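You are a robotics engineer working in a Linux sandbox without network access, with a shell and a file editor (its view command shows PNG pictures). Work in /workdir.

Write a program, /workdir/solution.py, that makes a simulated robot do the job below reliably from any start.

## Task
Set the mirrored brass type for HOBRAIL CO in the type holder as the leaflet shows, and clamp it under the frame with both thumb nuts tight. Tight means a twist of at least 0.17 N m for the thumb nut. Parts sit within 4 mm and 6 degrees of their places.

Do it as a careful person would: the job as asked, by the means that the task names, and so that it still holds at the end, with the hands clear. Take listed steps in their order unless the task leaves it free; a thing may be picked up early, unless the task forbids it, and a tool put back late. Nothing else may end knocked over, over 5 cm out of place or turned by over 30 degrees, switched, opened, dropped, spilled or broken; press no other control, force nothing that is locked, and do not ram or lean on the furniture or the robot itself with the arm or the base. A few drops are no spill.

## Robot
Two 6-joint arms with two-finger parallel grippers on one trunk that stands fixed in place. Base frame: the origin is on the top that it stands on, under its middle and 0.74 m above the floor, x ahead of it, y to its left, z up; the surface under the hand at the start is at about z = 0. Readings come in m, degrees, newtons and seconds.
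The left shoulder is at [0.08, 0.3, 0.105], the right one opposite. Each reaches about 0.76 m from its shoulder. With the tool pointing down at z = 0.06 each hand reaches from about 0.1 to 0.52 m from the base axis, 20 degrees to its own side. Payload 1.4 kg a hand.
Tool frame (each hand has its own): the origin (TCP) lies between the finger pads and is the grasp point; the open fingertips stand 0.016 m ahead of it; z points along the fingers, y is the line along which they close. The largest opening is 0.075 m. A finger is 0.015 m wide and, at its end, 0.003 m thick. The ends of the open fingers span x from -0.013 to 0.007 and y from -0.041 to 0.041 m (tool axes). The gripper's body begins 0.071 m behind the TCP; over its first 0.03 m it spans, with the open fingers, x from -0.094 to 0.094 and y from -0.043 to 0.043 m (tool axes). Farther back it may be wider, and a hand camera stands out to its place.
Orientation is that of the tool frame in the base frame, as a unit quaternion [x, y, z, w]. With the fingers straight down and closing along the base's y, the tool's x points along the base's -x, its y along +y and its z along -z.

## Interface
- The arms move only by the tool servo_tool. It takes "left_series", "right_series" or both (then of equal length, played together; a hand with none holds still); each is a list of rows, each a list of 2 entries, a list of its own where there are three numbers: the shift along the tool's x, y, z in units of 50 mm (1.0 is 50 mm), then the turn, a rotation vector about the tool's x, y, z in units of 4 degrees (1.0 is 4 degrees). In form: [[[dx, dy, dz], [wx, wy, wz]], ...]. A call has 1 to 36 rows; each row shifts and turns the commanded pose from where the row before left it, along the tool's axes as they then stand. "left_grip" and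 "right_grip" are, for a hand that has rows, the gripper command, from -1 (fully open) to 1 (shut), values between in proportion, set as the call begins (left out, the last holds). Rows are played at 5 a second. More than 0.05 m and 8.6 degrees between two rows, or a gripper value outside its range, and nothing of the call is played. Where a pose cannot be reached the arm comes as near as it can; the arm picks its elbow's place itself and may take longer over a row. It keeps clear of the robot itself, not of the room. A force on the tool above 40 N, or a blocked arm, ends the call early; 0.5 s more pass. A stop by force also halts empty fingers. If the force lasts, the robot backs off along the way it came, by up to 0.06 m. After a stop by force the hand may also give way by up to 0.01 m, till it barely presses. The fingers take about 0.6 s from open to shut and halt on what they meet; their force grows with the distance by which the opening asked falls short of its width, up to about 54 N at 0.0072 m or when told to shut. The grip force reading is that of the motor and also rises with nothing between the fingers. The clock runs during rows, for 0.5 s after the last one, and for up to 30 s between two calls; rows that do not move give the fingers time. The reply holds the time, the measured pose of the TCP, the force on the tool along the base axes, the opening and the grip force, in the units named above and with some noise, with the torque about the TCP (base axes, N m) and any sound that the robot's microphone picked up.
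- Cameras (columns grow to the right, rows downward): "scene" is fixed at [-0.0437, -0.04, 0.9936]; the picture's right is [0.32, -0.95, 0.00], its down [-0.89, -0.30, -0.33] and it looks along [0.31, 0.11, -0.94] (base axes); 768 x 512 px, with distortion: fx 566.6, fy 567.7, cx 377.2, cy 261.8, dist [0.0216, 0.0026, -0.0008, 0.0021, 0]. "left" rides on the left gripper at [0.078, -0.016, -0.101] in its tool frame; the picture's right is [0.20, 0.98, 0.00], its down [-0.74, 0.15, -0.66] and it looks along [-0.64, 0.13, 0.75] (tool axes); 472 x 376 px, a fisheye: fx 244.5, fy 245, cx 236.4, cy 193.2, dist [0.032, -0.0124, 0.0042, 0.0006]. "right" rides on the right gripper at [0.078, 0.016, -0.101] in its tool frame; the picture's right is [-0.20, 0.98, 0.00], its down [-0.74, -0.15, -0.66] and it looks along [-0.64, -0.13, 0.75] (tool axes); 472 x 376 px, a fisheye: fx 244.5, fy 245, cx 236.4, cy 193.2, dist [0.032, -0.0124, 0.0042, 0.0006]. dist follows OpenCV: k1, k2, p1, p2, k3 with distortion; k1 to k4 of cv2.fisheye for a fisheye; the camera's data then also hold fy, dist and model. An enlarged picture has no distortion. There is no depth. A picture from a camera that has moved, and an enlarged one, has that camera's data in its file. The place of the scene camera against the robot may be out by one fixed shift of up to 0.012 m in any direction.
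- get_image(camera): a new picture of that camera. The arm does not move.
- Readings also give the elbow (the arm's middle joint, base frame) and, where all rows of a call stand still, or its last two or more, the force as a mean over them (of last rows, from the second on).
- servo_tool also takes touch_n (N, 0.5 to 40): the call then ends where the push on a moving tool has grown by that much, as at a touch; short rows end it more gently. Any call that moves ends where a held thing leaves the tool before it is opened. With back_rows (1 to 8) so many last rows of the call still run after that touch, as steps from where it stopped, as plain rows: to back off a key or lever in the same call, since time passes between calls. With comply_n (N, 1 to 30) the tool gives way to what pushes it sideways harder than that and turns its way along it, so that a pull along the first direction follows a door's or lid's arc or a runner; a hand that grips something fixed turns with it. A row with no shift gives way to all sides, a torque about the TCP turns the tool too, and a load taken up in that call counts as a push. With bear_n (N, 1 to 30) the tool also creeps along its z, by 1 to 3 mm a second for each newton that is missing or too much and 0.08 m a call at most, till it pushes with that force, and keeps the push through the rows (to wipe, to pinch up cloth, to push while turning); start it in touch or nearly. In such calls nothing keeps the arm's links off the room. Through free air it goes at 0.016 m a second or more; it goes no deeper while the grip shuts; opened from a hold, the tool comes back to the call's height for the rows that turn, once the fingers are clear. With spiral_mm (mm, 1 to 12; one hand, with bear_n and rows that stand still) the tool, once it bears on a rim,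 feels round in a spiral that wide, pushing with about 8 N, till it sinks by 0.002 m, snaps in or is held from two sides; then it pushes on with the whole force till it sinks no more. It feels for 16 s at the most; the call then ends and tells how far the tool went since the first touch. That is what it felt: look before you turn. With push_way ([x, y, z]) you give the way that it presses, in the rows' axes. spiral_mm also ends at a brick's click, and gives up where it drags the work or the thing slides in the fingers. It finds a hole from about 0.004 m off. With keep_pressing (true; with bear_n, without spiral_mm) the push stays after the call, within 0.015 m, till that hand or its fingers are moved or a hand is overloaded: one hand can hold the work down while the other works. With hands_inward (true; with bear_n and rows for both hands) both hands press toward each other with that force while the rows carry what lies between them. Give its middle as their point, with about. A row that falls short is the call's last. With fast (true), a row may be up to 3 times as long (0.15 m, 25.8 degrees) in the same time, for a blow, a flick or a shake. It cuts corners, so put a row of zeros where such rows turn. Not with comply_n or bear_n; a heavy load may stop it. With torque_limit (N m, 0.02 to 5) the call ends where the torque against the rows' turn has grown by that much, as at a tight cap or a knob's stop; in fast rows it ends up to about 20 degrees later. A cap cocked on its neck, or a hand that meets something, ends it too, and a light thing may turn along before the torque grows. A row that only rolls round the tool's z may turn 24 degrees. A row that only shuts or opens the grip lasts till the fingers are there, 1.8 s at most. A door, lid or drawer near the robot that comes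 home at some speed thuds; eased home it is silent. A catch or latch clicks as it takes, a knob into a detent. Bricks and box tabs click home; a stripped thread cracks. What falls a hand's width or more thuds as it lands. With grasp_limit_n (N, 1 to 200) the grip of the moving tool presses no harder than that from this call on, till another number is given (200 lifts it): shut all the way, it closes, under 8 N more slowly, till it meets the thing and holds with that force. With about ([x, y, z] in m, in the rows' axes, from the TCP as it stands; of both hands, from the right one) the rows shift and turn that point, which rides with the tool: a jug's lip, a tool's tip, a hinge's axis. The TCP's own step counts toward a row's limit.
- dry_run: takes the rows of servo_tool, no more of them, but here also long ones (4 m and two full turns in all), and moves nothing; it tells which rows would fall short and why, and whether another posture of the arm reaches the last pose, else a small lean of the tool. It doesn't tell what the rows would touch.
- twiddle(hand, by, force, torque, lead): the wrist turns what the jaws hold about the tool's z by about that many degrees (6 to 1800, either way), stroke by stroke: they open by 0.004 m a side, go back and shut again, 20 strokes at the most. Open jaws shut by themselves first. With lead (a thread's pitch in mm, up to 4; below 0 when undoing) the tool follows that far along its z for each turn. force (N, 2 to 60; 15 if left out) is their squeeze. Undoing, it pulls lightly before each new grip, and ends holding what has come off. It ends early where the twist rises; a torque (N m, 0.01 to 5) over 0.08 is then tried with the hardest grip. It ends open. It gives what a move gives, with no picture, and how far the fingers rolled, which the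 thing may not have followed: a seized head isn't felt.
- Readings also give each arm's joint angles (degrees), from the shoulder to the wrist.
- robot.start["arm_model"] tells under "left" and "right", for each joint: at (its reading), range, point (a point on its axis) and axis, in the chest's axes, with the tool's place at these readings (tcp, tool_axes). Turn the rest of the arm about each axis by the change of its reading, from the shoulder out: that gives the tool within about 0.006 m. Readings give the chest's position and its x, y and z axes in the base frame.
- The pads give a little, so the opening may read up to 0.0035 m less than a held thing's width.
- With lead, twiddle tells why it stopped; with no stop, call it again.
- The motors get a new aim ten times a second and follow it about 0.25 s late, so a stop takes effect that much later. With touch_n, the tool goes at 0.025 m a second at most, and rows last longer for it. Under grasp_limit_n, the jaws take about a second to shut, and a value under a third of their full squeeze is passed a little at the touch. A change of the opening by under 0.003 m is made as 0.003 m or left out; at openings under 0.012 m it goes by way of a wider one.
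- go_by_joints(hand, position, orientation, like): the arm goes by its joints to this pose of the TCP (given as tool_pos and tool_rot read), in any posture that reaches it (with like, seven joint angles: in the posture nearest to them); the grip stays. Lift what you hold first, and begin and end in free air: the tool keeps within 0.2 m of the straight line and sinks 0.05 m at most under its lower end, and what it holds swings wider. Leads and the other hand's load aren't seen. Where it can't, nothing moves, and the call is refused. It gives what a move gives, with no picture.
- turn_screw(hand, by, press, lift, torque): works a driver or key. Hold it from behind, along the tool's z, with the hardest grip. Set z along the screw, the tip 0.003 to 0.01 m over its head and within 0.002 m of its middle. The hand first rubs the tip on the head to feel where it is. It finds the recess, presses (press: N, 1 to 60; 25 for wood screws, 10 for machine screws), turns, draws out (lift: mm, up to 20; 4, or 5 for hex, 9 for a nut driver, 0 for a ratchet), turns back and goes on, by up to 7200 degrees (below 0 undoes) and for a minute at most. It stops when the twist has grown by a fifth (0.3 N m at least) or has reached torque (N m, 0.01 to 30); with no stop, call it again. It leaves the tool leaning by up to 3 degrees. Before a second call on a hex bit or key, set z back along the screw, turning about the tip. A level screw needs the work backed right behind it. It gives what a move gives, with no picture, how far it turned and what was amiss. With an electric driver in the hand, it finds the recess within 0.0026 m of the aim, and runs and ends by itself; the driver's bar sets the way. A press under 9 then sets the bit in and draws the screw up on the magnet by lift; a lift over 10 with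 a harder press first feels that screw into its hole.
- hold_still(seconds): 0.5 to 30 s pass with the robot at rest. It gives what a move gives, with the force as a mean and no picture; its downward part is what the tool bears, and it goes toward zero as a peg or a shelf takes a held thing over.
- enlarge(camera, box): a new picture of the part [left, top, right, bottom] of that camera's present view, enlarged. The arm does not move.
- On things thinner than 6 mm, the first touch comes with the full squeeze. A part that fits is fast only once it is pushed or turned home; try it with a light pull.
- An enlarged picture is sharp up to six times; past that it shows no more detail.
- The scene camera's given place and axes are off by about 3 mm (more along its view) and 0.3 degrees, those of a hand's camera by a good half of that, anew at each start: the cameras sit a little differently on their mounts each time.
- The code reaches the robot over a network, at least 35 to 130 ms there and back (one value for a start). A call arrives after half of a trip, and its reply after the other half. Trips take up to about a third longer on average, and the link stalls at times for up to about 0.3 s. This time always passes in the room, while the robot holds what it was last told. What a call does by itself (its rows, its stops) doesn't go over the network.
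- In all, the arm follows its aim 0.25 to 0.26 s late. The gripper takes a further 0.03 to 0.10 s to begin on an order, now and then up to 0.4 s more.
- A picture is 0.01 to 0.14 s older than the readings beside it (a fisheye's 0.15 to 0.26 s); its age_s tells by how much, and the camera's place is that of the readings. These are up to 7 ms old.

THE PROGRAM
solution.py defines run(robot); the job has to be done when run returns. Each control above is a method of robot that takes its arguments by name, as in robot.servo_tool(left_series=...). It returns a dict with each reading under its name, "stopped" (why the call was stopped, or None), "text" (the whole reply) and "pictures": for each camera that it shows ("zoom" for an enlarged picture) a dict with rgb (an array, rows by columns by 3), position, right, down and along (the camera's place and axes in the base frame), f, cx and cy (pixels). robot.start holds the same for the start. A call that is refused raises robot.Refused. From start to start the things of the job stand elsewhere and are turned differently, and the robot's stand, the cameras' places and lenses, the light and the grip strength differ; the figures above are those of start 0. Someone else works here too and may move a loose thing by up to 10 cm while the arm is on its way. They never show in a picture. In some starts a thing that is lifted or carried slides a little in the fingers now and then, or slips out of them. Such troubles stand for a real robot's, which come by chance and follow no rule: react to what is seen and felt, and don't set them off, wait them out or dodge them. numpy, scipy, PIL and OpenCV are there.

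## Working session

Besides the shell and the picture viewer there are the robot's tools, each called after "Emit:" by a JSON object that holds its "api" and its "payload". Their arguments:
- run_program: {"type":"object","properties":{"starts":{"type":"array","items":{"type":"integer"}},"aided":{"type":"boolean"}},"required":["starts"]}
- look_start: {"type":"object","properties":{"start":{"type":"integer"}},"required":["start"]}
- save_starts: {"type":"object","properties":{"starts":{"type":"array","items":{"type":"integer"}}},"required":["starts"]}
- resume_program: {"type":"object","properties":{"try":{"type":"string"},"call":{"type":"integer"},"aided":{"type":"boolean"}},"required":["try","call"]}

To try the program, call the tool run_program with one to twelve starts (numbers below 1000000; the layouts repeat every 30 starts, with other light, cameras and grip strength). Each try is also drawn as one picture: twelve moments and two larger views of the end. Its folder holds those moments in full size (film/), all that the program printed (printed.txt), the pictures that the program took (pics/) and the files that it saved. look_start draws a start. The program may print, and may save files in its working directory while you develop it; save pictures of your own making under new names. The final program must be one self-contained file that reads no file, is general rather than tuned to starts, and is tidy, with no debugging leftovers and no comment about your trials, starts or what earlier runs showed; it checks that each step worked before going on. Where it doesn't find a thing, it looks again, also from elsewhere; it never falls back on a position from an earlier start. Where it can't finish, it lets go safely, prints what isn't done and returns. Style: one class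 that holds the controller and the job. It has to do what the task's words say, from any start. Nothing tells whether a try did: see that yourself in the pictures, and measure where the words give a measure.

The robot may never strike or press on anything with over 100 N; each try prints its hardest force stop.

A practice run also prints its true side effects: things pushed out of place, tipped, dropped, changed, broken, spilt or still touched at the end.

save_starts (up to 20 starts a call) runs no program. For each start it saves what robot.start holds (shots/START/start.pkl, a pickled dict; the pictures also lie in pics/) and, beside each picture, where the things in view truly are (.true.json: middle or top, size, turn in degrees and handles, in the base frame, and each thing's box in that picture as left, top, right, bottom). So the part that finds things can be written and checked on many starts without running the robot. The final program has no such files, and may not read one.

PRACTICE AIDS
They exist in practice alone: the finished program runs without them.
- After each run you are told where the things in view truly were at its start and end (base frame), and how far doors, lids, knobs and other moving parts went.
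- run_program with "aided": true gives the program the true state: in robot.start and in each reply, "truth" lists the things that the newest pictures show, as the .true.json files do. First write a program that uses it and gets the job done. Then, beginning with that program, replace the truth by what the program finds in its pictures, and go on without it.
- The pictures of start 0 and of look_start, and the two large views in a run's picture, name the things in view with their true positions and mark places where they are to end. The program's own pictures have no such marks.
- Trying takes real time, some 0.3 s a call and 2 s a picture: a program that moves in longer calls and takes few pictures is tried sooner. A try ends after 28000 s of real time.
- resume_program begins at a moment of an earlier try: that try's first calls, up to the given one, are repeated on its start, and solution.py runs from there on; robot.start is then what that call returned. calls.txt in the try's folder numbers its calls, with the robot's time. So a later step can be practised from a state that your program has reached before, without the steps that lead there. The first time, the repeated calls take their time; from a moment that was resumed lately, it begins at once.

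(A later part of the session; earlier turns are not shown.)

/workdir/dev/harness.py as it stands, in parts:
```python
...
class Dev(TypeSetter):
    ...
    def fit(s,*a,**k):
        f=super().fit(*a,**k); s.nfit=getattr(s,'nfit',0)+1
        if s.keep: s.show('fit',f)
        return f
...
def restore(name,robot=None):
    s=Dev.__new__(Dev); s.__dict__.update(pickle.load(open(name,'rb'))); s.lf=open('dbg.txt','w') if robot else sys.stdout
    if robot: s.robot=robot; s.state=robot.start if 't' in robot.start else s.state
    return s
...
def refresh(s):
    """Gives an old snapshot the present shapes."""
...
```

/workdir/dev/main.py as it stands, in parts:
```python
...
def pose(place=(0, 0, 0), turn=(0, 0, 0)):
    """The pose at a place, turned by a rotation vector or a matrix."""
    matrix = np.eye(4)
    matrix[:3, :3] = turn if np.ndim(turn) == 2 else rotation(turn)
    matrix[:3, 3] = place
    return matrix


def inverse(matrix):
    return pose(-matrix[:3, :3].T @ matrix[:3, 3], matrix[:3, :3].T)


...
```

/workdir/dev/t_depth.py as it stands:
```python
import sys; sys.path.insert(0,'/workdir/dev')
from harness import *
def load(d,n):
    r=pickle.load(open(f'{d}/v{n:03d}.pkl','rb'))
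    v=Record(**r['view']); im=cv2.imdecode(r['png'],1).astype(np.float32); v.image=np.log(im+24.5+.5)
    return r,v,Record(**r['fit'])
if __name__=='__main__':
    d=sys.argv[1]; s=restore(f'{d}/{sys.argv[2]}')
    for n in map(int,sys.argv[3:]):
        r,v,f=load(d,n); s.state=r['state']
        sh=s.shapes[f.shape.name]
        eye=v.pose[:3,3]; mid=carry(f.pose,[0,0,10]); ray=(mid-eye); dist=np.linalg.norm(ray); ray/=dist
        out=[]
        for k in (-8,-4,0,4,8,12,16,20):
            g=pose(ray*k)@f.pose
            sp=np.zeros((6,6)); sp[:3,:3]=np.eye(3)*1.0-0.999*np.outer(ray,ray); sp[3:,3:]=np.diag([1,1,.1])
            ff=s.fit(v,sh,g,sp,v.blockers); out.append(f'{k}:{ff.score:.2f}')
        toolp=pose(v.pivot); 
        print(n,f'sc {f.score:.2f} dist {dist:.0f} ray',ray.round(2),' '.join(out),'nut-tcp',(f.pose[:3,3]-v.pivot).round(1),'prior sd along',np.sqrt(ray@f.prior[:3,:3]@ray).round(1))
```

View /tmp/a.jpg

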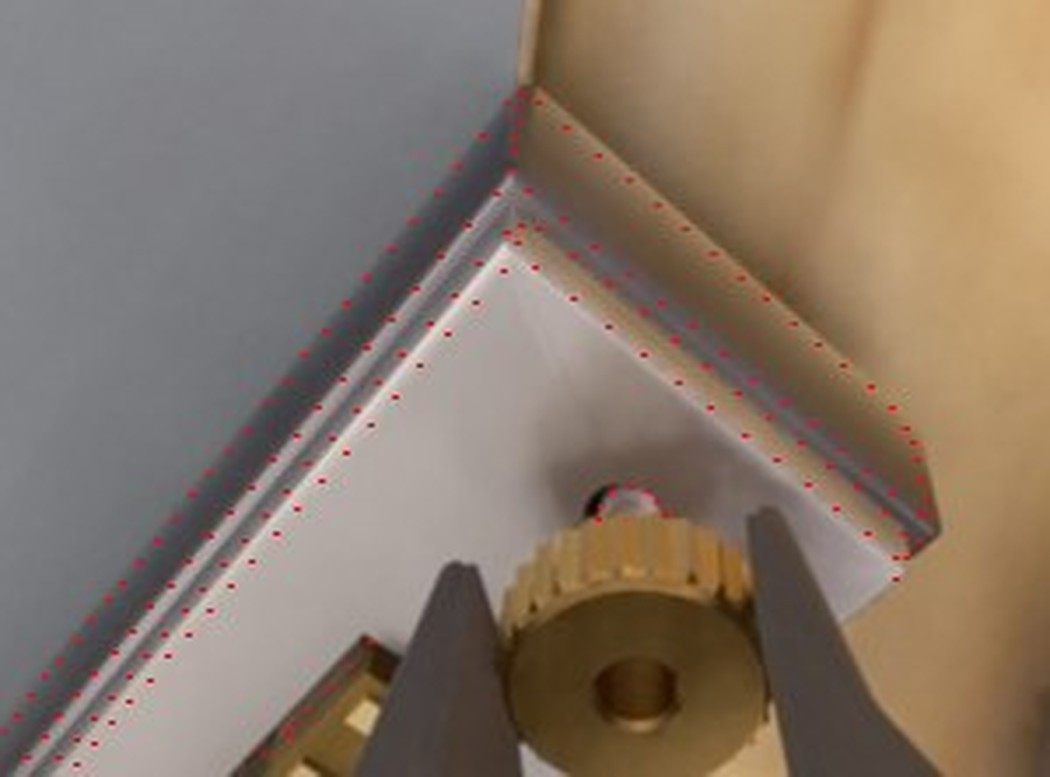

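```bash
cd /workdir; ls runs/074_start113/snap*; cat > dev/t_slide.py <<'EOF'
from t_depth import *
import time
d=sys.argv[1]; s=refresh(restore(f'{d}/{sys.argv[2]}'))
for n in map(int,sys.argv[3:]):
    r,v,f=load(d,n); s.state=r['state']; out=[]; t=time.time()
    for k in range(-24,25,6):
        ff=s.fit(v,f.shape,f.guess,f.prior,v.blockers,f.pose@pose([k,0,0]))
        out.append(f'{k}:{ff.score:.2f}/{ff.strain:.1f}/{(inverse(f.pose)@ff.pose)[0,3]:.0f}')
    print(n,f'{f.score:.2f}',' '.join(out),f'{time.time()-t:.1f}s')
EOF
python3 dev/t_slide.py runs/074_start113 $(ls runs/074_start113 | grep snap | sort -V | tail -1) 251 255 350 351 352 357; cat src/e_plan.py
```

```text
runs/074_start113/snap104.pkl
runs/074_start113/snap1126.pkl
runs/074_start113/snap1386.pkl
runs/074_start113/snap148.pkl
runs/074_start113/snap186.pkl
runs/074_start113/snap220.pkl
runs/074_start113/snap252.pkl
runs/074_start113/snap315.pkl
runs/074_start113/snap355.pkl
runs/074_start113/snap402.pkl
runs/074_start113/snap436.pkl
runs/074_start113/snap472.pkl
runs/074_start113/snap510.pkl
runs/074_start113/snap540.pkl
runs/074_start113/snap748.pkl
251 0.61 -24:0.37/5.0/-19 -18:0.40/3.2/-14 -12:0.42/2.0/-9 -6:0.47/1.2/-5 0:0.62/2.6/-1 6:0.58/2.6/1 12:0.48/6.1/12 18:0.48/6.1/12 24:0.46/8.6/19 0.5s
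255 0.64 -24:0.31/8.2/-19 -18:0.35/6.0/-14 -12:0.38/4.0/-9 -6:0.45/1.7/-3 0:0.61/2.1/-0 6:0.50/3.8/7 12:0.47/4.6/9 18:0.47/7.0/14 24:0.43/9.1/18 0.7s
350 0.49 -24:0.42/5.0/-20 -18:0.68/4.3/-17 -12:0.43/3.3/-12 -6:0.44/2.6/-4 0:0.49/2.4/-0 6:0.42/2.6/4 12:0.40/3.1/9 18:0.44/4.0/16 24:0.52/5.7/23 0.7s
351 0.51 -24:0.43/6.5/-19 -18:0.66/5.7/-17 -12:0.44/4.0/-12 -6:0.44/1.5/-4 0:0.50/0.9/-0 6:0.42/1.4/4 12:0.40/3.0/9 18:0.47/6.3/20 24:0.52/7.5/23 0.8s
352 0.51 -24:0.44/7.1/-22 -18:0.69/5.3/-17 -12:0.45/3.4/-11 -6:0.42/1.4/-5 0:0.50/1.0/-0 6:0.45/1.8/4 12:0.42/3.6/9 18:0.40/4.9/13 24:0.54/8.2/23 0.6s
357 0.52 -24:0.42/6.7/-20 -18:0.68/5.7/-17 -12:0.45/3.9/-11 -6:0.45/1.6/-4 0:0.51/0.8/0 6:0.48/1.8/5 12:0.41/3.3/9 18:0.44/2.2/6 24:0.55/7.6/22 0.7s
    # ---- Planning ----

    def efforts(self, hand, targets, openings, obstacles):
        """How awkward each tool pose is among the obstacles; infinite where it can't be taken."""
        slacks = np.minimum(self.solve(hand, targets)[1], self.solve(hand, pose([0, 0, 42]) @ targets)[1] + 3)
        result = np.full(len(targets), np.inf)
        for i in np.flatnonzero(slacks >= 5):
            points = carry(targets[i], hand_points(openings[i]))
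            low = points[points[:, 2] < max(60, points[:, 2].min() + 1)]
            ground = low[:, 2] - BOARD_TOP * (self.off_board(low) < 3)
            doubt = 0.05 * np.maximum(0, np.linalg.norm(low - targets[i, :3, 3], axis=1) - 30)
            room = min(clearance(points, self.walls).min() - 5, (np.minimum(clearance(low, obstacles), ground + 1) - doubt).min())
            if room >= 2:
                lean = np.degrees(np.arccos(min(1, -targets[i, 2, 2])))
                misses = sum(np.linalg.norm(difference(targets[i], miss)) < 14 for miss in self.arms[hand].misses)
                result[i] = (lean / 25) ** 2 + 6 / slacks[i] + 2 / room + misses ** 3
        return result

    @staticmethod
    def eased(part, where, grasp):
        """Where to let go of a part that is to lie at a pose: a hand that would lean far lets it fall the last degrees."""
        tool = where @ grasp
        lean = np.degrees(np.arctan2(tool[2, 0], -tool[2, 2]))
        tilted = nudged(where, np.r_[0, 0, 0, -tool[:3, 1] * np.sign(lean) * np.clip(abs(lean) - 30, 0, 15)])
        before, after = carry(where, part.shape.corners), carry(tilted, part.shape.corners)
        return pose([*(before - after).mean(0)[:2], before[:, 2].min() - after[:, 2].min()]) @ tilted

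    def holds(self, part, where, purpose="take"):
        """The effort of each (hand, grasp number) that can take a part at a pose, lay it there or set it in the holder."""
        targets = where @ np.array([grasp.pose for grasp in part.shape.grasps])
        numbers = np.flatnonzero((targets[:, 2, 2] < -0.58) & (abs(targets[:, 2, 1]) < 0.16))
        grasps = {number: part.shape.grasps[number] for number in numbers if part.shape.grasps[number].final or purpose != "set"}
        if not grasps:
            return {}
        targets = np.array([(self.eased(part, where, grasp.pose) if purpose == "lay" else where) @ grasp.pose
                            for grasp in grasps.values()])
        openings = [grasp.width + 14 for grasp in grasps.values()]
        obstacles = [planes for planes in self.obstacles(part) if purpose != "set" and clearance(where[None, :3, 3], [planes])[0] < 170]
        return {(hand, number): effort for hand in HANDS
                for number, effort in zip(grasps, self.efforts(hand, targets, openings, obstacles)) if effort < np.inf}

    def reaches(self, points):
        """The distances of points from the two arms' bases."""
        return np.linalg.norm((points - self.bases()[:, None])[..., :2], axis=-1)

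    def free_spots(self, part, shunned=None):
        """A few clear places on the board, well away from a shunned point: near each arm and between the two."""
        grid = carry(self.board, list(itertools.product(range(-390, 391, 15), range(-100, 136, 15), [0])))
        room, reach = clearance(grid + [0, 0, 9], self.obstacles(part) + [solid(rest) for rest in self.rests]), self.reaches(grid)
        crowding = 8 * np.maximum(0, 55 - room) + 1e4 * (room < 30)
        if shunned is not None:
            crowding += 1e4 * (np.linalg.norm(grid - shunned, axis=1) < 190)
        spots = []
        for strain in (abs(reach - 270).max(0), abs(reach - 270).max(0), abs(reach[0] - 260), abs(reach[1] - 260)):
            spots.append(grid[np.argmin(strain + crowding)])
            crowding = crowding + 1e4 * (np.linalg.norm(grid - spots[-1], axis=1) < 60)
        return spots

    def plan(self, part, seat):
        """The first move on the easiest way to a seat: its hand, its grasp and where to put the part down, if at all."""
        goals = self.holds(part, self.holder.pose @ seat, "set")
        twins = [part.pose @ pose(turn=[0, 0, yaw]) for yaw in range(0, 360, part.shape.period or 30)]
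        starts = [(where, self.holds(part, where)) for where in twins]

        def link(first, second):
            return min(((first[key] + second[key], key) for key in first if key in second), default=(np.inf, None))

        def best_of(stops):
            moves = [(cost + effort, key, where, stop) for stop, efforts, cost in stops for where, here in starts
                     for effort, key in [link(here, efforts)]]
            return min(moves, key=lambda move: move[0])

        best = best_of([(None, goals, 0)])
        for rests in (part.shape.rests[:1], part.shape.rests) if part.shape.small else ():
            if best[0] < (3.5 if len(rests) == 1 else np.inf):
                break
            stops = [pose(spot, [0, 0, yaw]) @ rest for spot in self.free_spots(part) for rest in rests for yaw in range(0, 360, 30)]
            takes, lays = ([self.holds(part, stop, purpose) for stop in stops] for purpose in ("take", "lay"))
            remaining = dict(goals)
            for _ in range(4):
                costs = [2 + link(efforts, remaining)[0] for efforts in takes]
                for efforts, cost in zip(lays, costs):
                    remaining.update({key: effort + cost for key, effort in efforts.items() if effort + cost < remaining.get(key, np.inf)})
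            best = min(best, best_of(list(zip(stops, lays, costs))), key=lambda move: move[0])
        cost, key, where, stop = best
        if cost > 30:
            return None
        part.pose = where
        return Record(hand=key[0], grasp=part.shape.grasps[key[1]], stop=stop)

    # ---- Picking and carrying ----

    def around(self, hand, part, where, margin):
        """The points that a picture of a part should hold; of a long one, the stretch from the camera to past the fingers."""
        if part.shape.small:
            return carry(where, box_corners(part.shape.corners.min(0) - margin, part.shape.corners.max(0) + margin))
        tool = self.tool(hand)
        eye, tip = carry(tool, [self.arms[hand].mount[:3, 3], TIP])
        ahead = rotation([0, 0, heading(-tool[:3, 0])])
        ends = np.array([eye - ahead[:, 0] * 15, tip + ahead[:, 0] * (margin + 35)])
        ends[:, 2] = where[2, 3] + part.shape.plane
        return np.vstack([ends + ahead[:, 1] * side for side in (-36, 36)])

    def look_at(self, hand, part, place, turn):
        """The pose of a lying part as this hand's camera sees it now; None if it is not where it was."""
        view = self.shoot(hand, self.around(hand, part, part.pose, 20))
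        found = view and self.locate(view, part, part.pose, place, turn)
        if not found or found.share < 0.25 or found.strain > 7 or self.judge(found) < (0.56 if part.shape.small else 0.45):
            return None
        if part.askew and (self.settled(part, found.pose) - found.pose)[2, 3] > 9:
            self.phantoms.append(carry(part.pose, part.shape.corners).mean(0))
            return None
        if part is self.frame:
            found.pose = self.by_window(view, found.pose)
        seen = self.absorb(found)
        part.pose = self.settled(part, seen)
        return seen

    def settled(self, part, seen):
        """The pose in which a part seen so must lie on the floor under it."""
        if part.askew:
            corners = carry(seen, part.shape.corners)
            return pose([0, 0, max(0, min(self.floors(corners.mean(0))) - corners[:, 2].min())]) @ seen
        spins = [pose(turn=[0, 0, yaw]) for yaw in range(0, 360, 360 if part.shape.period else 30)]
        rest = max((rest @ spin for rest in part.shape.rests for spin in spins), key=lambda rest: rest[2, :3] @ seen[2, :3])
        if part.shape.period == 0:
            seen = seen @ pose(turn=[0, 0, (heading(seen[2]) - heading(rest[2])) * (abs(rest[2, 2]) < 0.5)])
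        middle = carry(seen, part.shape.corners).mean(0)
        floor = min(self.floors(middle), key=lambda floor: abs(floor + rest[2, 3] - seen[2, 3]))
        flat = pose([0, 0, floor + part.raised], [0, 0, heading((seen @ inverse(rest))[:3, 0])]) @ rest
        flat[:2, 3] += (middle - carry(flat, part.shape.corners).mean(0))[:2]
        return flat

    def close_on(self, hand, part, grasp):
        """Shuts the fingers round a part, aiming by the hand's camera on the way down; returns the grasp as last seen."""
        self.make_way(hand)
        self.grip(hand, grasp.width + 14)
        self.travel(hand, pose([0, 0, 45]) @ part.pose @ grasp.pose)
        for height, place, turn in ((18, 4, 4), (1, 2, 2)):
            for _ in range(3):
                seen = self.look_at(hand, part, place, turn)
                if seen is None:
                    return None
                target = pose([0, 0, height]) @ seen @ grasp.pose
                if height > 1 or np.linalg.norm(difference(target, self.tool(hand))[:2]) < 2.5:
                    break
                self.move(hand, pose([0, 0, 17]) @ target)
            self.move(hand, target, step=8)
        for attempt in range(5):
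            if self.state["stopped"]:
                return None
            seen = self.look_at(hand, part, 2, 2)
            if seen is None or attempt == 4 or (abs(difference(seen @ grasp.pose, self.tool(hand))[:3]) < [1.3, 1.3, 1]).all():
                break
            self.move(hand, seen @ grasp.pose)
        actual = inverse(part.pose if seen is None else seen) @ self.tool(hand)
        self.grip(hand, 0, grasp_limit_n=30 if part.shape.small else 200)
        self.play(hand, [STILL] * 2)
        return actual

    def pick(self, hand, part, grasp, lift=45):
        """Takes a part and lifts it; tells whether it is held."""
        arm, actual = self.arms[hand], self.close_on(hand, part, grasp)
        if actual is not None and self.opening(hand) < 6:
            self.phantoms.append(carry(part.pose, part.shape.corners).mean(0))
        # Slanting fingers may meet a block's foot, which is wider than its head.
        widest = FOOT_DEPTH if grasp.width == HEAD_DEPTH and not grasp.final else grasp.width
        if actual is None or not grasp.width - 2 < self.opening(hand) + 0.6 < widest + 2:
            return False
        arm.load, arm.grasp, part.raised, part.askew = part, self.squared(actual, grasp), 0.0, False
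        self.shift(hand, [0, 0, lift], step=10)
        return self.check_load(hand)

    @staticmethod
    def squared(actual, grasp):
        """The grasp once the closing pads have centred the part and turned it flat against them."""
        error = difference(inverse(actual), inverse(grasp.pose))
        return inverse(nudged(inverse(grasp.pose), error * [1, 0, 1, 0, 1, 0]))

    def check_load(self, hand, view=None):
        """Measures how the held part sits in the fingers, in a given picture only if it has slid; tells whether it is there."""
        arm, tool = self.arms[hand], self.tool(hand)
        part, guess, given = arm.load, tool @ inverse(arm.grasp), view is not None
        if self.opening(hand) < 6:
            return False
        view = view or self.shoot(hand, self.around(hand, part, guess, 12))
        occluders = view.blockers + self.obstacles(part)

        def freedom(slide, tilt):
            return spread_along(tool, [slide, 0.8, slide, 0.5, tilt, 0.5])

        near = self.fit(view, part.shape, guess, freedom(0.6, 1) if given else freedom(1.5, 3), occluders)
        if not given or near and near.score < 0.72:
            starts = [pose([0, 0, -drop]) @ guess for drop in (0, 4, 8, 12)]
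            far = self.best_fit(view, part.shape, guess, freedom(4, 8), occluders, starts[:4 if near is None or near.score < 0.8 else 1])
            if far and far.score > max(0.5, near.score + (0.12 if given else 0.02) if near else 0):
                guess = far.pose
            elif near and near.score > 0.5 and not given:
                guess = near.pose
            elif not given:
                return False
        arm.grasp = inverse(self.by_window(view, guess) if part is self.frame else guess) @ tool
        return True

    def release(self, hand, width):
        """Opens the fingers a little and lifts them clear."""
        self.grip(hand, width + 9)
        self.arms[hand].load = None
        self.shift(hand, [0, 0, 40], step=10)

    def put_down(self, hand, where):
        """Sets the held part down at a free place and looks how it then lies."""
        arm = self.arms[hand]
        part, width = arm.load, self.opening(hand)
        self.travel(hand, pose([0, 0, 40]) @ self.eased(part, where, arm.grasp) @ arm.grasp)
        if self.check_load(hand) or self.opening(hand) > 6:
            target = self.eased(part, where, arm.grasp) @ arm.grasp
            self.move(hand, pose([0, 0, 7]) @ target, step=10)
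            self.move(hand, pose([0, 0, -3]) @ target, step=3)
        part.pose = self.settled(part, self.tool(hand) @ inverse(arm.grasp))
        self.release(hand, width)
        if part.shape.small:
            self.lose(part)
            self.take_stock(hand, part.trace, 25)
        elif self.look_at(hand, part, 3, 2) is None:
            self.find_long(part)

    def give_up(self, hand, part, shunned=None):
        """Frees the hand of a part, and forgets where the part is unless it is seen put down."""
        arm = self.arms[hand]
        if arm.load is not part or self.opening(hand) < 6:
            self.lose(part, self.tool(hand)[:3, 3])
            self.release(hand, part.shape.width + 5)
            return
        held = self.tool(hand) @ inverse(arm.grasp)
        ways = [resting(part.shape.corners, turn_of(where)) for where in (self.settled(part, held), held)]
        if part is self.frame:
            places = [self.frame_home @ pose(turn=[0, 0, yaw - heading(held[:3, 0])]) for yaw in (0, 180)]
            part.raised = self.frame_home[2, 3] - BOARD_TOP
        else:
            places = [pose(spot, [0, 0, yaw]) for spot in self.free_spots(part, shunned) for yaw in range(0, 360, 30)]
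        stops = [place @ way for way in ways for place in places]
        targets = np.array([self.eased(part, stop, arm.grasp) @ arm.grasp for stop in stops])
        efforts = self.efforts(hand, targets, [round(self.opening(hand)) + 14] * len(stops), self.obstacles(part))
        self.put_down(hand, stops[int(np.argmin(efforts + np.repeat([0, 9], len(places))))])

    # ---- Cramped parts ----

    def rough_grasp(self, part):
        """The easiest hand and grasp that get the fingers round a part, or a bar of the frame, square to its faces or not."""
        bars = [box_corners((-8, side * WINDOW_SIZE[1] / 2, 0), (8, side * FRAME_SIZE[1] / 2, FRAME_SIZE[2])) for side in (-1, 1)]
        handles, depths = ([part.shape.corners], (9, 5)) if part.shape.small else (bars, (13,))
        grasps, faults = [], []
        angles = range(0, 360, 15)
        for handle, depth, short, lean, yaw, roll in itertools.product(handles, depths, (0, 5), (0, 14, 26, 35, 43), angles, angles):
            slant = pointing_down([0, 0, 0], heading(part.pose[:3, 0]) + yaw, lean) @ pose(turn=[0, 0, roll])
            if abs(slant[2, 1]) < 0.4 and (lean or not yaw) and (part.shape.small or abs(slant[:3, 1] @ part.pose[:3, 0]) < 0.08):
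                corners = carry(part.pose, handle)
                floor, top, width = corners[:, 2].min(), corners[:, 2].max(), round(np.ptp(corners @ slant[:3, 1]))
                drop = abs(slant[2, 1]) * (width / 2 + 10) + abs(slant[2, 0]) * 6
                tip = np.r_[corners.mean(0)[:2] - short * slant[:2, 2], max(floor + 2 + drop, top - depth)]
                if tip[2] < top - 4:
                    grasps.append(Record(pose=inverse(part.pose) @ pose(tip) @ slant @ pose(-TIP), width=width))
                    faults.append(8 * abs(slant[2, 1]) + short / 4 + (width - 4 * depth) / 8)
        targets, openings = part.pose @ np.array([grasp.pose for grasp in grasps]), [grasp.width + 14 for grasp in grasps]
        costs = np.array([self.efforts(hand, targets, openings, self.obstacles(part)) + faults for hand in HANDS])
        arm, number = np.unravel_index(costs.argmin(), costs.shape)
        return (HANDS[arm], grasps[number]) if costs.min() < 100 else None

    def draw_out(self, part):
        """Takes a part out of a cramped place and sets it down at a free one; tells whether a hand could try."""
        choice = self.rough_grasp(part)
        if choice is None:
            return False
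        hand, grasp = choice
        arm = self.arms[hand]
        arm.misses.append(part.pose @ grasp.pose)
        actual = self.close_on(hand, part, grasp)
        if actual is not None and self.opening(hand) > 8:
            arm.load, arm.grasp, part.raised, part.askew = part, actual, 0.0, False
            self.shift(hand, [0, 0, 45], step=10)
        self.give_up(hand, part)
        return True

    def tracks(self, part):
        """Straight ways for a fingertip that pushes a part toward more room, best first."""
        corners, obstacles = carry(part.pose, part.shape.corners), self.obstacles(part) + self.walls
        middle, tracks = np.r_[corners.mean(0)[:2], corners[:, 2].min() + 8], []
        for bearing, length in itertools.product(range(0, 360, 15), (40, 70, 100)):
            steps = np.r_[-25, np.linspace(0, length, length // 15 + 1), length + 16]
            track = middle + np.outer(steps, rotation([0, 0, bearing])[:, 0])
            edge = self.off_board(track[1:]) * (1 if middle[2] < BOARD_TOP else -1)
            room = np.minimum(clearance(track[1:] + [0, 0, 3], obstacles), edge)
            crowding = max(0, 180 - self.reaches(track[-1:]).min()) + 2 * max(0, 35 - room[-1])
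            if room.min() > min(17, room[0] - 1.5):
                tracks.append((crowding + 0.2 * length + 10 * self.random.random(), track[:-1]))
        return [track for _, track in sorted(tracks, key=lambda entry: entry[0])]

    def sweep_for(self, part):
        """A hand and the tool poses through which it can push a part toward more room; None if there are none."""
        slants = np.array([pointing_down([0, 0, 0], yaw, lean) @ pose(turn=[0, 0, roll]) @ pose(-TIP) for lean in (0, 20, 36, 45, 54)
                           for yaw in range(0, 360 if lean else 1, 15) for roll in range(0, 360, 15)])
        for track, hand in itertools.product(self.tracks(part), self.nearer_first(part.pose[:3, 3])):
            # The tool swings along with the arm, so that it keeps its lean toward the arm's base.
            frames = np.array([pose(point, [0, 0, heading(point - self.arms[hand].points[0])]) for point in track])
            options, costs = slants, np.zeros(len(slants))
            for number, frame in enumerate(frames):
                if len(options):
                    among = self.obstacles(part) if number else self.obstacles()
                    costs = np.maximum(costs, self.efforts(hand, frame @ options, [6] * len(options), among))
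                    options, costs = options[costs < 12], costs[costs < 12]
            if len(options):
                return hand, frames @ options[np.argmin(costs)]
        return None

    def rake(self, part):
        """Pushes a part that no grasp can take some way with the fingertips; tells whether a hand could try."""
        sweep = self.sweep_for(part)
        if sweep is None:
            return False
        (hand, way), before = sweep, part.pose
        self.arms[hand].misses.append(way[0])
        self.make_way(hand)
        self.grip(hand, 40)
        self.travel(hand, pose([0, 0, 42]) @ way[0])
        seen = self.look_at(hand, part, 4, 4)
        way = way if seen is None else pose((seen - before)[:3, 3]) @ way
        self.grip(hand, 6)
        self.move(hand, pose([0, 0, 20]) @ way[0], step=6)
        self.move(hand, *way, step=4)
        self.shift(hand, [0, 0, 42], step=10)
        self.lose(part, carry(way[-1], TIP))
        return True

    def make_room(self, part):
        """Takes the loose parts around a cramped one to free places; tells whether there were any."""
        moved = False
        for other in self.loose():
            if other is not part and other.pose is not None and np.linalg.norm((other.pose - part.pose)[:2, 3]) < 150:
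                takes = self.holds(other, other.pose)
                if takes:
                    hand, number = min(takes, key=takes.get)
                    self.pick(hand, other, other.shape.grasps[number])
                    self.give_up(hand, other, part.pose[:3, 3])
                    moved = True
        return moved

    # ---- Fetching ----

    def fetch(self, part, seat):
        """Gets a part into a hand that can take it to its seat, by way of free places if need be; returns that hand."""
        for _ in range(25):
            if self.state["t"] > self.deadline:
                break
            if part.pose is None and not (self.search(part) if part.shape.small else self.find_long(part)):
                return None
            move = self.plan(part, seat)
            if move is None:
                if not (self.make_room(part) or self.draw_out(part) or part.shape.small and self.rake(part)):
                    self.lose(part)
                    self.phantoms.append(part.trace)
                continue
            target, askew = part.pose @ move.grasp.pose, part.askew
            if not self.pick(move.hand, part, move.grasp):
                self.arms[move.hand].misses.append(target)
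                self.give_up(move.hand, part)
            elif askew and part is self.frame:
                # Only from its rests does the frame come level into the fingers.
                self.give_up(move.hand, part)
            elif move.stop is None:
                return move.hand
            else:
                self.put_down(move.hand, move.stop)
        return None
```

```bash
cd /workdir; cat src/b_arm.py; grep -n -E "NUT|twist|REACH|GIVEUP|STOP" runs/074_start113/dbg.txt | cut -c1-170 | sed -n 1,50p
```

```text
class TypeSetter:
    """Controls both arms and does the job."""

    def __init__(self, robot):
        self.robot = robot
        self.state = robot.start
        self.random = np.random.default_rng(0)
        self.arms = {hand: self.make_arm(hand) for hand in HANDS}
        self.scene = Record(lens=robot.start["pictures"]["scene"], errors=np.zeros(1), spread=np.eye(1) * 8.0 ** 2)
        self.shapes = {letter: block_shape(letter) for letter in WIDTHS}
        self.shapes.update(nut=nut_shape(), holder=holder_shape(), frame=frame_shape())
        self.holder, self.frame = self.make_part("holder"), self.make_part("frame")
        self.blocks = [self.make_part(letter) for letter in LINE]
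        self.nuts = [self.make_part("nut") for _ in range(2)]
        self.parts = [self.holder, self.frame] + self.blocks + self.nuts
        self.board, self.frame_home, self.walls, self.rests = None, None, [], []
        self.phantoms, self.vain_searches, self.deadline = [], 0, np.inf

    def make_part(self, name):
        """A part's record: pose is where it lies, trace where it was lost, seat its pose in the holder once it is set."""
        return Record(shape=self.shapes[name], pose=None, trace=None, raised=0.0, askew=False, seat=None, hand=None, turned=0.0)

    # ---- Kinematics ----

    def make_arm(self, hand):
        start = self.robot.start
        model, lens = start["arm_model"][hand], start["pictures"][hand]
        chest = pose(np.array(start["chest position"]) * 1000, orthonormal(start["chest axes"]))
        axes, points = np.array(model["axis"], float)[JOINTS] @ chest[:3, :3].T, carry(chest, np.array(model["point"])[JOINTS] * 1000)
        axes /= np.linalg.norm(axes, axis=1, keepdims=True)
        twists = np.zeros((6, 4, 4))
        twists[:, :3, :3], twists[:, :3, 3] = np.cross(np.eye(3), axes[:, None]), np.cross(points, axes)
        return Record(zero=np.array(model["at"], float)[JOINTS], limits=np.array(model["range"], float)[JOINTS],
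                      points=points, axes=axes, twists=twists, side=1 if hand == "left" else -1,
                      tool=chest @ pose(np.array(model["tcp"]) * 1000, orthonormal(model["tool_axes"])),
                      lens=lens, mount=inverse(self.reading(hand)) @ self.camera_pose(lens), mount_error=np.zeros(3),
                      errors=np.zeros(12), spread=np.diag(ARM_ERRORS ** 2),
                      load=None, grasp=None, aim=None, haven=self.reading(hand), holder_seen=None, misses=[])

    def reading(self, hand):
        return pose(np.array(self.state[hand + "_tool_pos"]) * 1000,
                    Rotation.from_quat(self.state[hand + "_tool_rot"]).as_matrix())

    def joints(self, hand):
        return np.array(self.state[hand + "_joint angles"], float)[JOINTS]

    def opening(self, hand):
        return self.state[hand + "_grip_width"] * 1000

    def chain(self, hand, joints):
        """The tool's pose at a set of joint angles, or at each of many, and each joint's axis and a point on it."""
        arm = self.arms[hand]
        angles = np.radians(joints - arm.zero)[..., None, None]
        links = np.eye(4) + np.sin(angles) * arm.twists + (1 - np.cos(angles)) * (arm.twists @ arm.twists)
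        for i in range(1, 6):
            links[..., i, :, :] = links[..., i - 1, :, :] @ links[..., i, :, :]
        axes, points = ((links[..., :3, :3] @ vectors[..., None])[..., 0] for vectors in (arm.axes, arm.points))
        return links[..., 5, :, :] @ arm.tool, axes, points + links[..., :3, 3]

    def forward(self, hand, joints):
        """The tool's pose at these joint angles and its change per degree of each."""
        matrix, axes, points = self.chain(hand, joints)
        shifts = np.radians(np.cross(axes, matrix[..., None, :3, 3] - points))
        return matrix, np.concatenate([shifts, axes], -1).swapaxes(-1, -2)

    def corrected(self, hand, joints):
        """The tool's true pose at these readings and its change with the arm's errors."""
        errors = self.arms[hand].errors
        load, actual = -self.forward(hand, joints)[1][..., 2, 1:4] / 5, joints + errors[:6]
        actual[..., 1:4] += load * errors[6:9]
        matrix, jacobian = self.forward(hand, actual)
        matrix[..., :3, 3] += errors[9:]
        sag = jacobian[..., 1:4] * load[..., None, :]
        return matrix, np.concatenate([jacobian, sag, np.broadcast_to(np.eye(6, 3), sag.shape)], -1)

    def tool(self, hand):
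        """The best estimate of the tool's true pose."""
        joints = self.joints(hand)
        return self.corrected(hand, joints)[0] @ inverse(self.forward(hand, joints)[0]) @ self.reading(hand)

    def first_guess(self, hand, target):
        arm = self.arms[hand]
        bearing = heading(target[..., :2, 3] - arm.points[0, :2])
        joints = np.array([0, 20, 85, 70, 90, 0]) + np.multiply.outer(bearing, [arm.axes[0, 2], 0, 0, 0, 0, 0])
        joints[..., 5] = wrapped(heading(-target[..., :3, 0]) - bearing) * self.chain(hand, joints)[1][..., 5, 2]
        return joints

    def solve(self, hand, target):
        """The joint readings for a true tool pose, or for each of many, and how far they keep from their limits."""
        joints, (low, high) = self.first_guess(hand, target), self.arms[hand].limits.T
        for _ in range(14):
            matrix, jacobian = self.corrected(hand, joints)
            error, jacobian = difference(target, matrix), jacobian[..., :6]
            reached = abs(error).max(-1) < 0.03
            if reached.all():
                break
            back = jacobian.swapaxes(-1, -2)
            step = np.linalg.solve(back @ jacobian + 1e-3 * np.eye(6), back @ error[..., None])[..., 0]
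            joints = joints + step / np.maximum(1, abs(step).max(-1, keepdims=True) / 30)
        slack = np.minimum(np.minimum(joints - low, high - joints).min(-1), self.base_room(hand, joints) + 5)
        return joints, np.where(reached, slack, -99)

    def closest(self, hand, target, margin):
        """The joint readings, a margin inside their limits, that bring the tool nearest to a true pose."""
        joints, slack = self.solve(hand, target)
        if slack > margin:
            return joints
        low, high = (self.arms[hand].limits + [margin, -margin]).T
        low[2] += 15
        joints = self.first_guess(hand, target).clip(low, high)
        for _ in range(12):
            matrix, jacobian = self.corrected(hand, joints)
            bounds = np.maximum(low - joints, -20) - 1e-6, np.minimum(high - joints, 20) + 1e-6
            joints = joints + lsq_linear(jacobian[:, :6], difference(target, matrix), bounds, method="bvls").x
        return joints

    def base_room(self, hand, joints):
        """How far the hand, at these joint readings, stays from what the robot allows near the arms' bases."""
        arm = self.arms[hand]
        marks = np.array([[88, -16 * arm.side, -84, 1], [-19, 33, -63, 1], [-19, -33, -63, 1], [0, 0, 0, 1], [0, 0, -190, 1]])
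        balls = marks @ self.chain(hand, joints)[0].swapaxes(-1, -2)
        own = np.hypot(np.linalg.norm(balls[..., :2] - arm.points[0, :2], axis=-1), np.maximum(0, balls[..., 2] - 110))
        other = np.linalg.norm(balls[..., :2] - arm.points[0, :2] * [1, -1], axis=-1)
        return np.minimum(own - [82, 113, 113, 0, 0], other - [110, 140, 140, 150, 150]).min(-1)

    def limbs(self, hand, joints):
        """An arm's bulk at these joint angles, as solids."""
        tool, _, (base, shoulder, elbow, wrist, _, _) = self.chain(hand, joints)
        knee = elbow + (elbow - shoulder) * 0.18
        ball = np.vstack([np.eye(3) * 48, np.eye(3) * -48, box_corners((-30,) * 3, (30,) * 3)])
        links = [solid(np.vstack([ball + start, ball + end])) for start, end in ((base, shoulder), (shoulder, knee), (knee, wrist))]
        return links + [solid(np.vstack([ball + wrist, carry(tool, np.vstack(hand_hulls(75) + [[90, 0, -100]]))]))]

    # ---- Motion ----

    def call(self, name, **arguments):
        try:
            reply = getattr(self.robot, name)(**arguments)
        except self.robot.Refused as refusal:
            return {"stopped": str(refusal), "pictures": {}}
        if "t" in reply:
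            self.state = reply
        return reply

    def rows(self, start, end, step):
        """Rows that lead from one pose to another in a straight line."""
        change = inverse(start) @ end
        shift, turn = change[:3, 3], turn_of(change)
        count = int(max(1, np.ceil(np.linalg.norm(shift) / step), np.ceil(np.linalg.norm(turn) / min(8, step))))
        return [[(rotation(turn * i / count).T @ shift / count / 50).tolist(), (turn / count / 4).tolist()]
                for i in range(count)]

    def play(self, hand, rows, **options):
        """Plays rows and tells whether they ran to their end."""
        for first in range(0, len(rows), 36):
            reply = self.call("servo_tool", **{hand + "_series": rows[first:first + 36]}, **options)
            if reply["stopped"] or "out of reach" in reply["text"]:
                return False
        return True

    def move(self, hand, *targets, step=15, settle=1, margin=2.5, onward=False, **options):
        """Moves the tool straight through true poses, from where it is or onward from its last aim."""
        arm = self.arms[hand]
        here, way, rows = arm.aim if onward else self.reading(hand), [self.joints(hand)], []
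        for target in targets:
            joints = self.closest(hand, target, margin)
            # A long roll is taken in stages, since the short way round may lead into the wrist's stop.
            way += list(np.linspace(way[-1], joints, int(abs(joints - way[-1])[5] / 120) + 2)[1:])
        for joints in way[1:]:
            arm.aim = self.forward(hand, joints)[0]
            rows += self.rows(here, arm.aim, step)
            here = arm.aim
        return self.play(hand, rows + [STILL] * settle, **options)

    def shift(self, hand, offset, **options):
        """Moves the tool by an offset along the base axes."""
        return self.move(hand, pose(offset) @ self.tool(hand), **options)

    def grip(self, hand, opening, **options):
        command = float(np.clip(1 - 2 * opening / 75, -1, 1))
        self.play(hand, [STILL] * 3, **{hand + "_grip": command}, **options)

    def swing_over(self, hand, target, height, margin):
        """Rises, swings over to a pose by the joints and comes down on it; tells whether it got there."""
        arm, stops = self.arms[hand], [at_least(height, matrix) for matrix in (self.tool(hand), target)]
        spokes = [(stop[:3, 3] - arm.points[0]) * [1, 1, 0] for stop in stops]
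        if max(heading(spoke) * arm.side for spoke in spokes) > 25:
            # Out at its side the arm swings drawn in, to keep off whatever stands beside the bench.
            stops[1:1] = [pose(spoke * (300 / np.linalg.norm(spoke) - 1)) @ stop
                          for stop, spoke in zip(stops, spokes) if np.linalg.norm(spoke) > 310]
        path = [self.closest(hand, stops[0], margin)]
        for stop in stops[1:]:
            joints = self.closest(hand, stop, margin)
            path += list(np.linspace(path[-1], joints, int(abs(joints - path[-1]).max() / 6) + 2)[1:])
        way = [at_least(height, self.corrected(hand, joints)[0]) for joints in path]
        return self.move(hand, *way, target, step=35, settle=2, margin=margin)

    def travel(self, hand, target, height=100):
        """Goes to a pose over the top, if it is barred then back and round by the front; tells whether it got there."""
        arm = self.arms[hand]
        for margin, stops in ((4, []), (8, []), (12, [arm.haven, self.parking(hand, 0)])):
            if all(self.swing_over(hand, stop, height, margin) for stop in stops + [target]):
                arm.haven = at_least(height, target)
                return True
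            if self.state["stopped"]:
                break
        return False

71:[108 t=242] GIVEUP right H w 32.1
480:[571 t=923]   twist 67 {'bear_n': 3} [([-110.4, 1.1, 36.5], -168.0, 3)]
504:[593 t=948]   twist 67 {'bear_n': 3} [([-111.2, 0.5, 36.5], -168.0, 2)]
530:[615 t=973] REACH ed as far as the arm can: row 9 (row 9: the arm would meet the robot's body; short by 0.002 m and 8.0 degrees)
531:[615 t=973]   twist 54 {'bear_n': 3} [([-108.2, -0.4, 36.5], -170.0, 29)]
532:[617 t=976] NUT start True [([-109.1, -0.9, 37.5], -171.0, 30)]
540:[635 t=1000] NUT False [([-119.1, -13.1, 30.5], 152.0, 0)]
634:[788 t=1376]   twist 74 {'bear_n': 3} [([-98.1, -3.5, 30.5], -43.0, 1)]
648:[800 t=1394]   twist 74 {'bear_n': 3} [([-94.2, 3.6, 32.5], -42.0, 4)]
656:[805 t=1399] NUT start False [([-102.5, -3.9, 56.5], 31.0, 2)]
657:[805 t=1399] GIVEUP left nut w 22.5
692:[845 t=1460]   twist 66 {'bear_n': 3} [([-94.0, 1.4, 32.5], -16.0, 4)]
708:[859 t=1479]   twist 67 {'bear_n': 3} [([-98.7, -6.2, 30.5], -17.0, 1)]
724:[873 t=1498]   twist 67 {'bear_n': 3} [([-98.7, -6.2, 30.5], -17.0, 1)]
746:[893 t=1522]   twist 67 {'bear_n': 3} [([-99.0, -7.6, 30.5], -17.0, 1)]
747:[895 t=1525] NUT start True [([-100.0, -2.3, 30.5], -18.0, 2)]
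749:[900 t=1535]   twist 74 {'torque_limit': 0.12} [([-98.6, -2.6, 30.5], -94.0, 2)]
752:[907 t=1548]   twist 75 {'torque_limit': 0.12} [([-97.7, -2.1, 30.5], -168.0, 3)]
755:[914 t=1560]   twist 74 {'torque_limit': 0.12} [([-97.7, -2.1, 30.5], 118.0, 3)]
757:[919 t=1571]   twist 74 {'torque_limit': 0.12} [([-98.1, -3.5, 30.5], 45.0, 3)]
760:[926 t=1584]   twist 74 {'torque_limit': 0.12} [([-98.6, -2.6, 30.5], -30.0, 3)]
763:[933 t=1596]   twist 74 {'torque_limit': 0.12} [([-98.3, -1.3, 30.5], -104.0, 2)]
765:[938 t=1607]   twist 74 {'torque_limit': 0.12} [([-98.9, -4.0, 30.5], -179.0, 1)]
768:[945 t=1619]   twist 74 {'torque_limit': 0.12} [([-98.1, -3.5, 30.5], 109.0, 3)]
772:[954 t=1634]   twist 75 {'torque_limit': 0.12} [([-97.5, -4.3, 30.5], 34.0, 2)]
775:[961 t=1646]   twist 74 {'torque_limit': 0.12} [([-98.4, -4.9, 30.5], -39.0, 2)]
779:[970 t=1661]   twist 75 {'torque_limit': 0.12} [([-98.7, -6.2, 30.5], -110.0, 1)]
783:[979 t=1675]   twist 74 {'torque_limit': 0.12} [([-99.2, -5.4, 30.5], -178.0, 2)]
787:[988 t=1690]   twist 75 {'torque_limit': 0.12} [([-97.8, -5.7, 30.5], 110.0, 1)]
791:[997 t=1704]   twist 75 {'torque_limit': 0.12} [([-97.3, -6.6, 30.5], 38.0, 2)]
796:[1008 t=1721]   twist 74 {'torque_limit': 0.12} [([-101.8, -7.0, 30.5], -35.0, 1)]
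800:[1017 t=1735]   twist 74 {'torque_limit': 0.12} [([-98.7, -6.2, 30.5], -105.0, 3)]
814:[1045 t=1774] NUT False [([-96.7, 5.6, 30.5], -118.0, 0)]
894:[1165 t=2060]   twist 74 {'bear_n': 3} [([-91.4, 6.6, 33.5], -139.0, 49), ([-114.3, 1.7, 35.5], 146.0, 0)]
895:[1167 t=2063] NUT start True [([-91.4, 6.6, 33.5], -139.0, 49), ([-114.3, 1.7, 35.5], 145.0, 0)]
898:[1174 t=2076]   twist 74 {'torque_limit': 0.12} [([-88.3, 16.8, 32.5], -108.0, 39), ([-114.3, 1.7, 35.5], 74.0, 0)]
901:[1181 t=2088]   twist 74 {'torque_limit': 0.12} [([-86.3, 19.2, 32.5], -116.0, 42), ([-114.3, 1.7, 35.5], -1.0, 0)]
904:[1188 t=2101]   twist 74 {'torque_limit': 0.12} [([-114.3, 1.7, 34.5], -72.0, 0)]
907:[1195 t=2114]   twist 74 {'torque_limit': 0.12} [([-114.3, 1.7, 34.5], -147.0, 0)]
910:[1202 t=2127]   twist 74 {'torque_limit': 0.12} [([-114.3, 1.7, 34.5], 140.0, 0)]
913:[1209 t=2139]   twist 74 {'torque_limit': 0.12} [([-114.3, 1.7, 34.5], 66.0, 0)]
916:[1216 t=2152]   twist 74 {'torque_limit': 0.12} [([-114.3, 1.7, 34.5], -8.0, 0)]
919:[1223 t=2164]   twist 74 {'torque_limit': 0.12} [([-114.3, 1.7, 33.5], -82.0, 0)]
922:[1230 t=2177]   twist 74 {'torque_limit': 0.12} [([-114.3, 1.7, 33.5], -157.0, 0)]
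925:[1237 t=2190]   twist 74 {'torque_limit': 0.12} [([-114.3, 1.7, 33.5], 130.0, 0)]
929:[1246 t=2204]   twist 74 {'torque_limit': 0.12} [([-114.3, 1.7, 33.5], 54.0, 0)]
932:[1253 t=2216]   twist 74 {'torque_limit': 0.12} [([-114.3, 1.7, 33.5], -19.0, 0)]
935:[1260 t=2229]   twist 74 {'torque_limit': 0.12} [([-115.1, 1.2, 32.5], -94.0, 0)]
940:[1271 t=2245]   twist 74 {'torque_limit': 0.12} [([-115.1, 1.2, 32.5], -167.0, 0)]
943:[1278 t=2257]   twist 74 {'torque_limit': 0.12} [([-115.1, 1.2, 32.5], 117.0, 0)]
```

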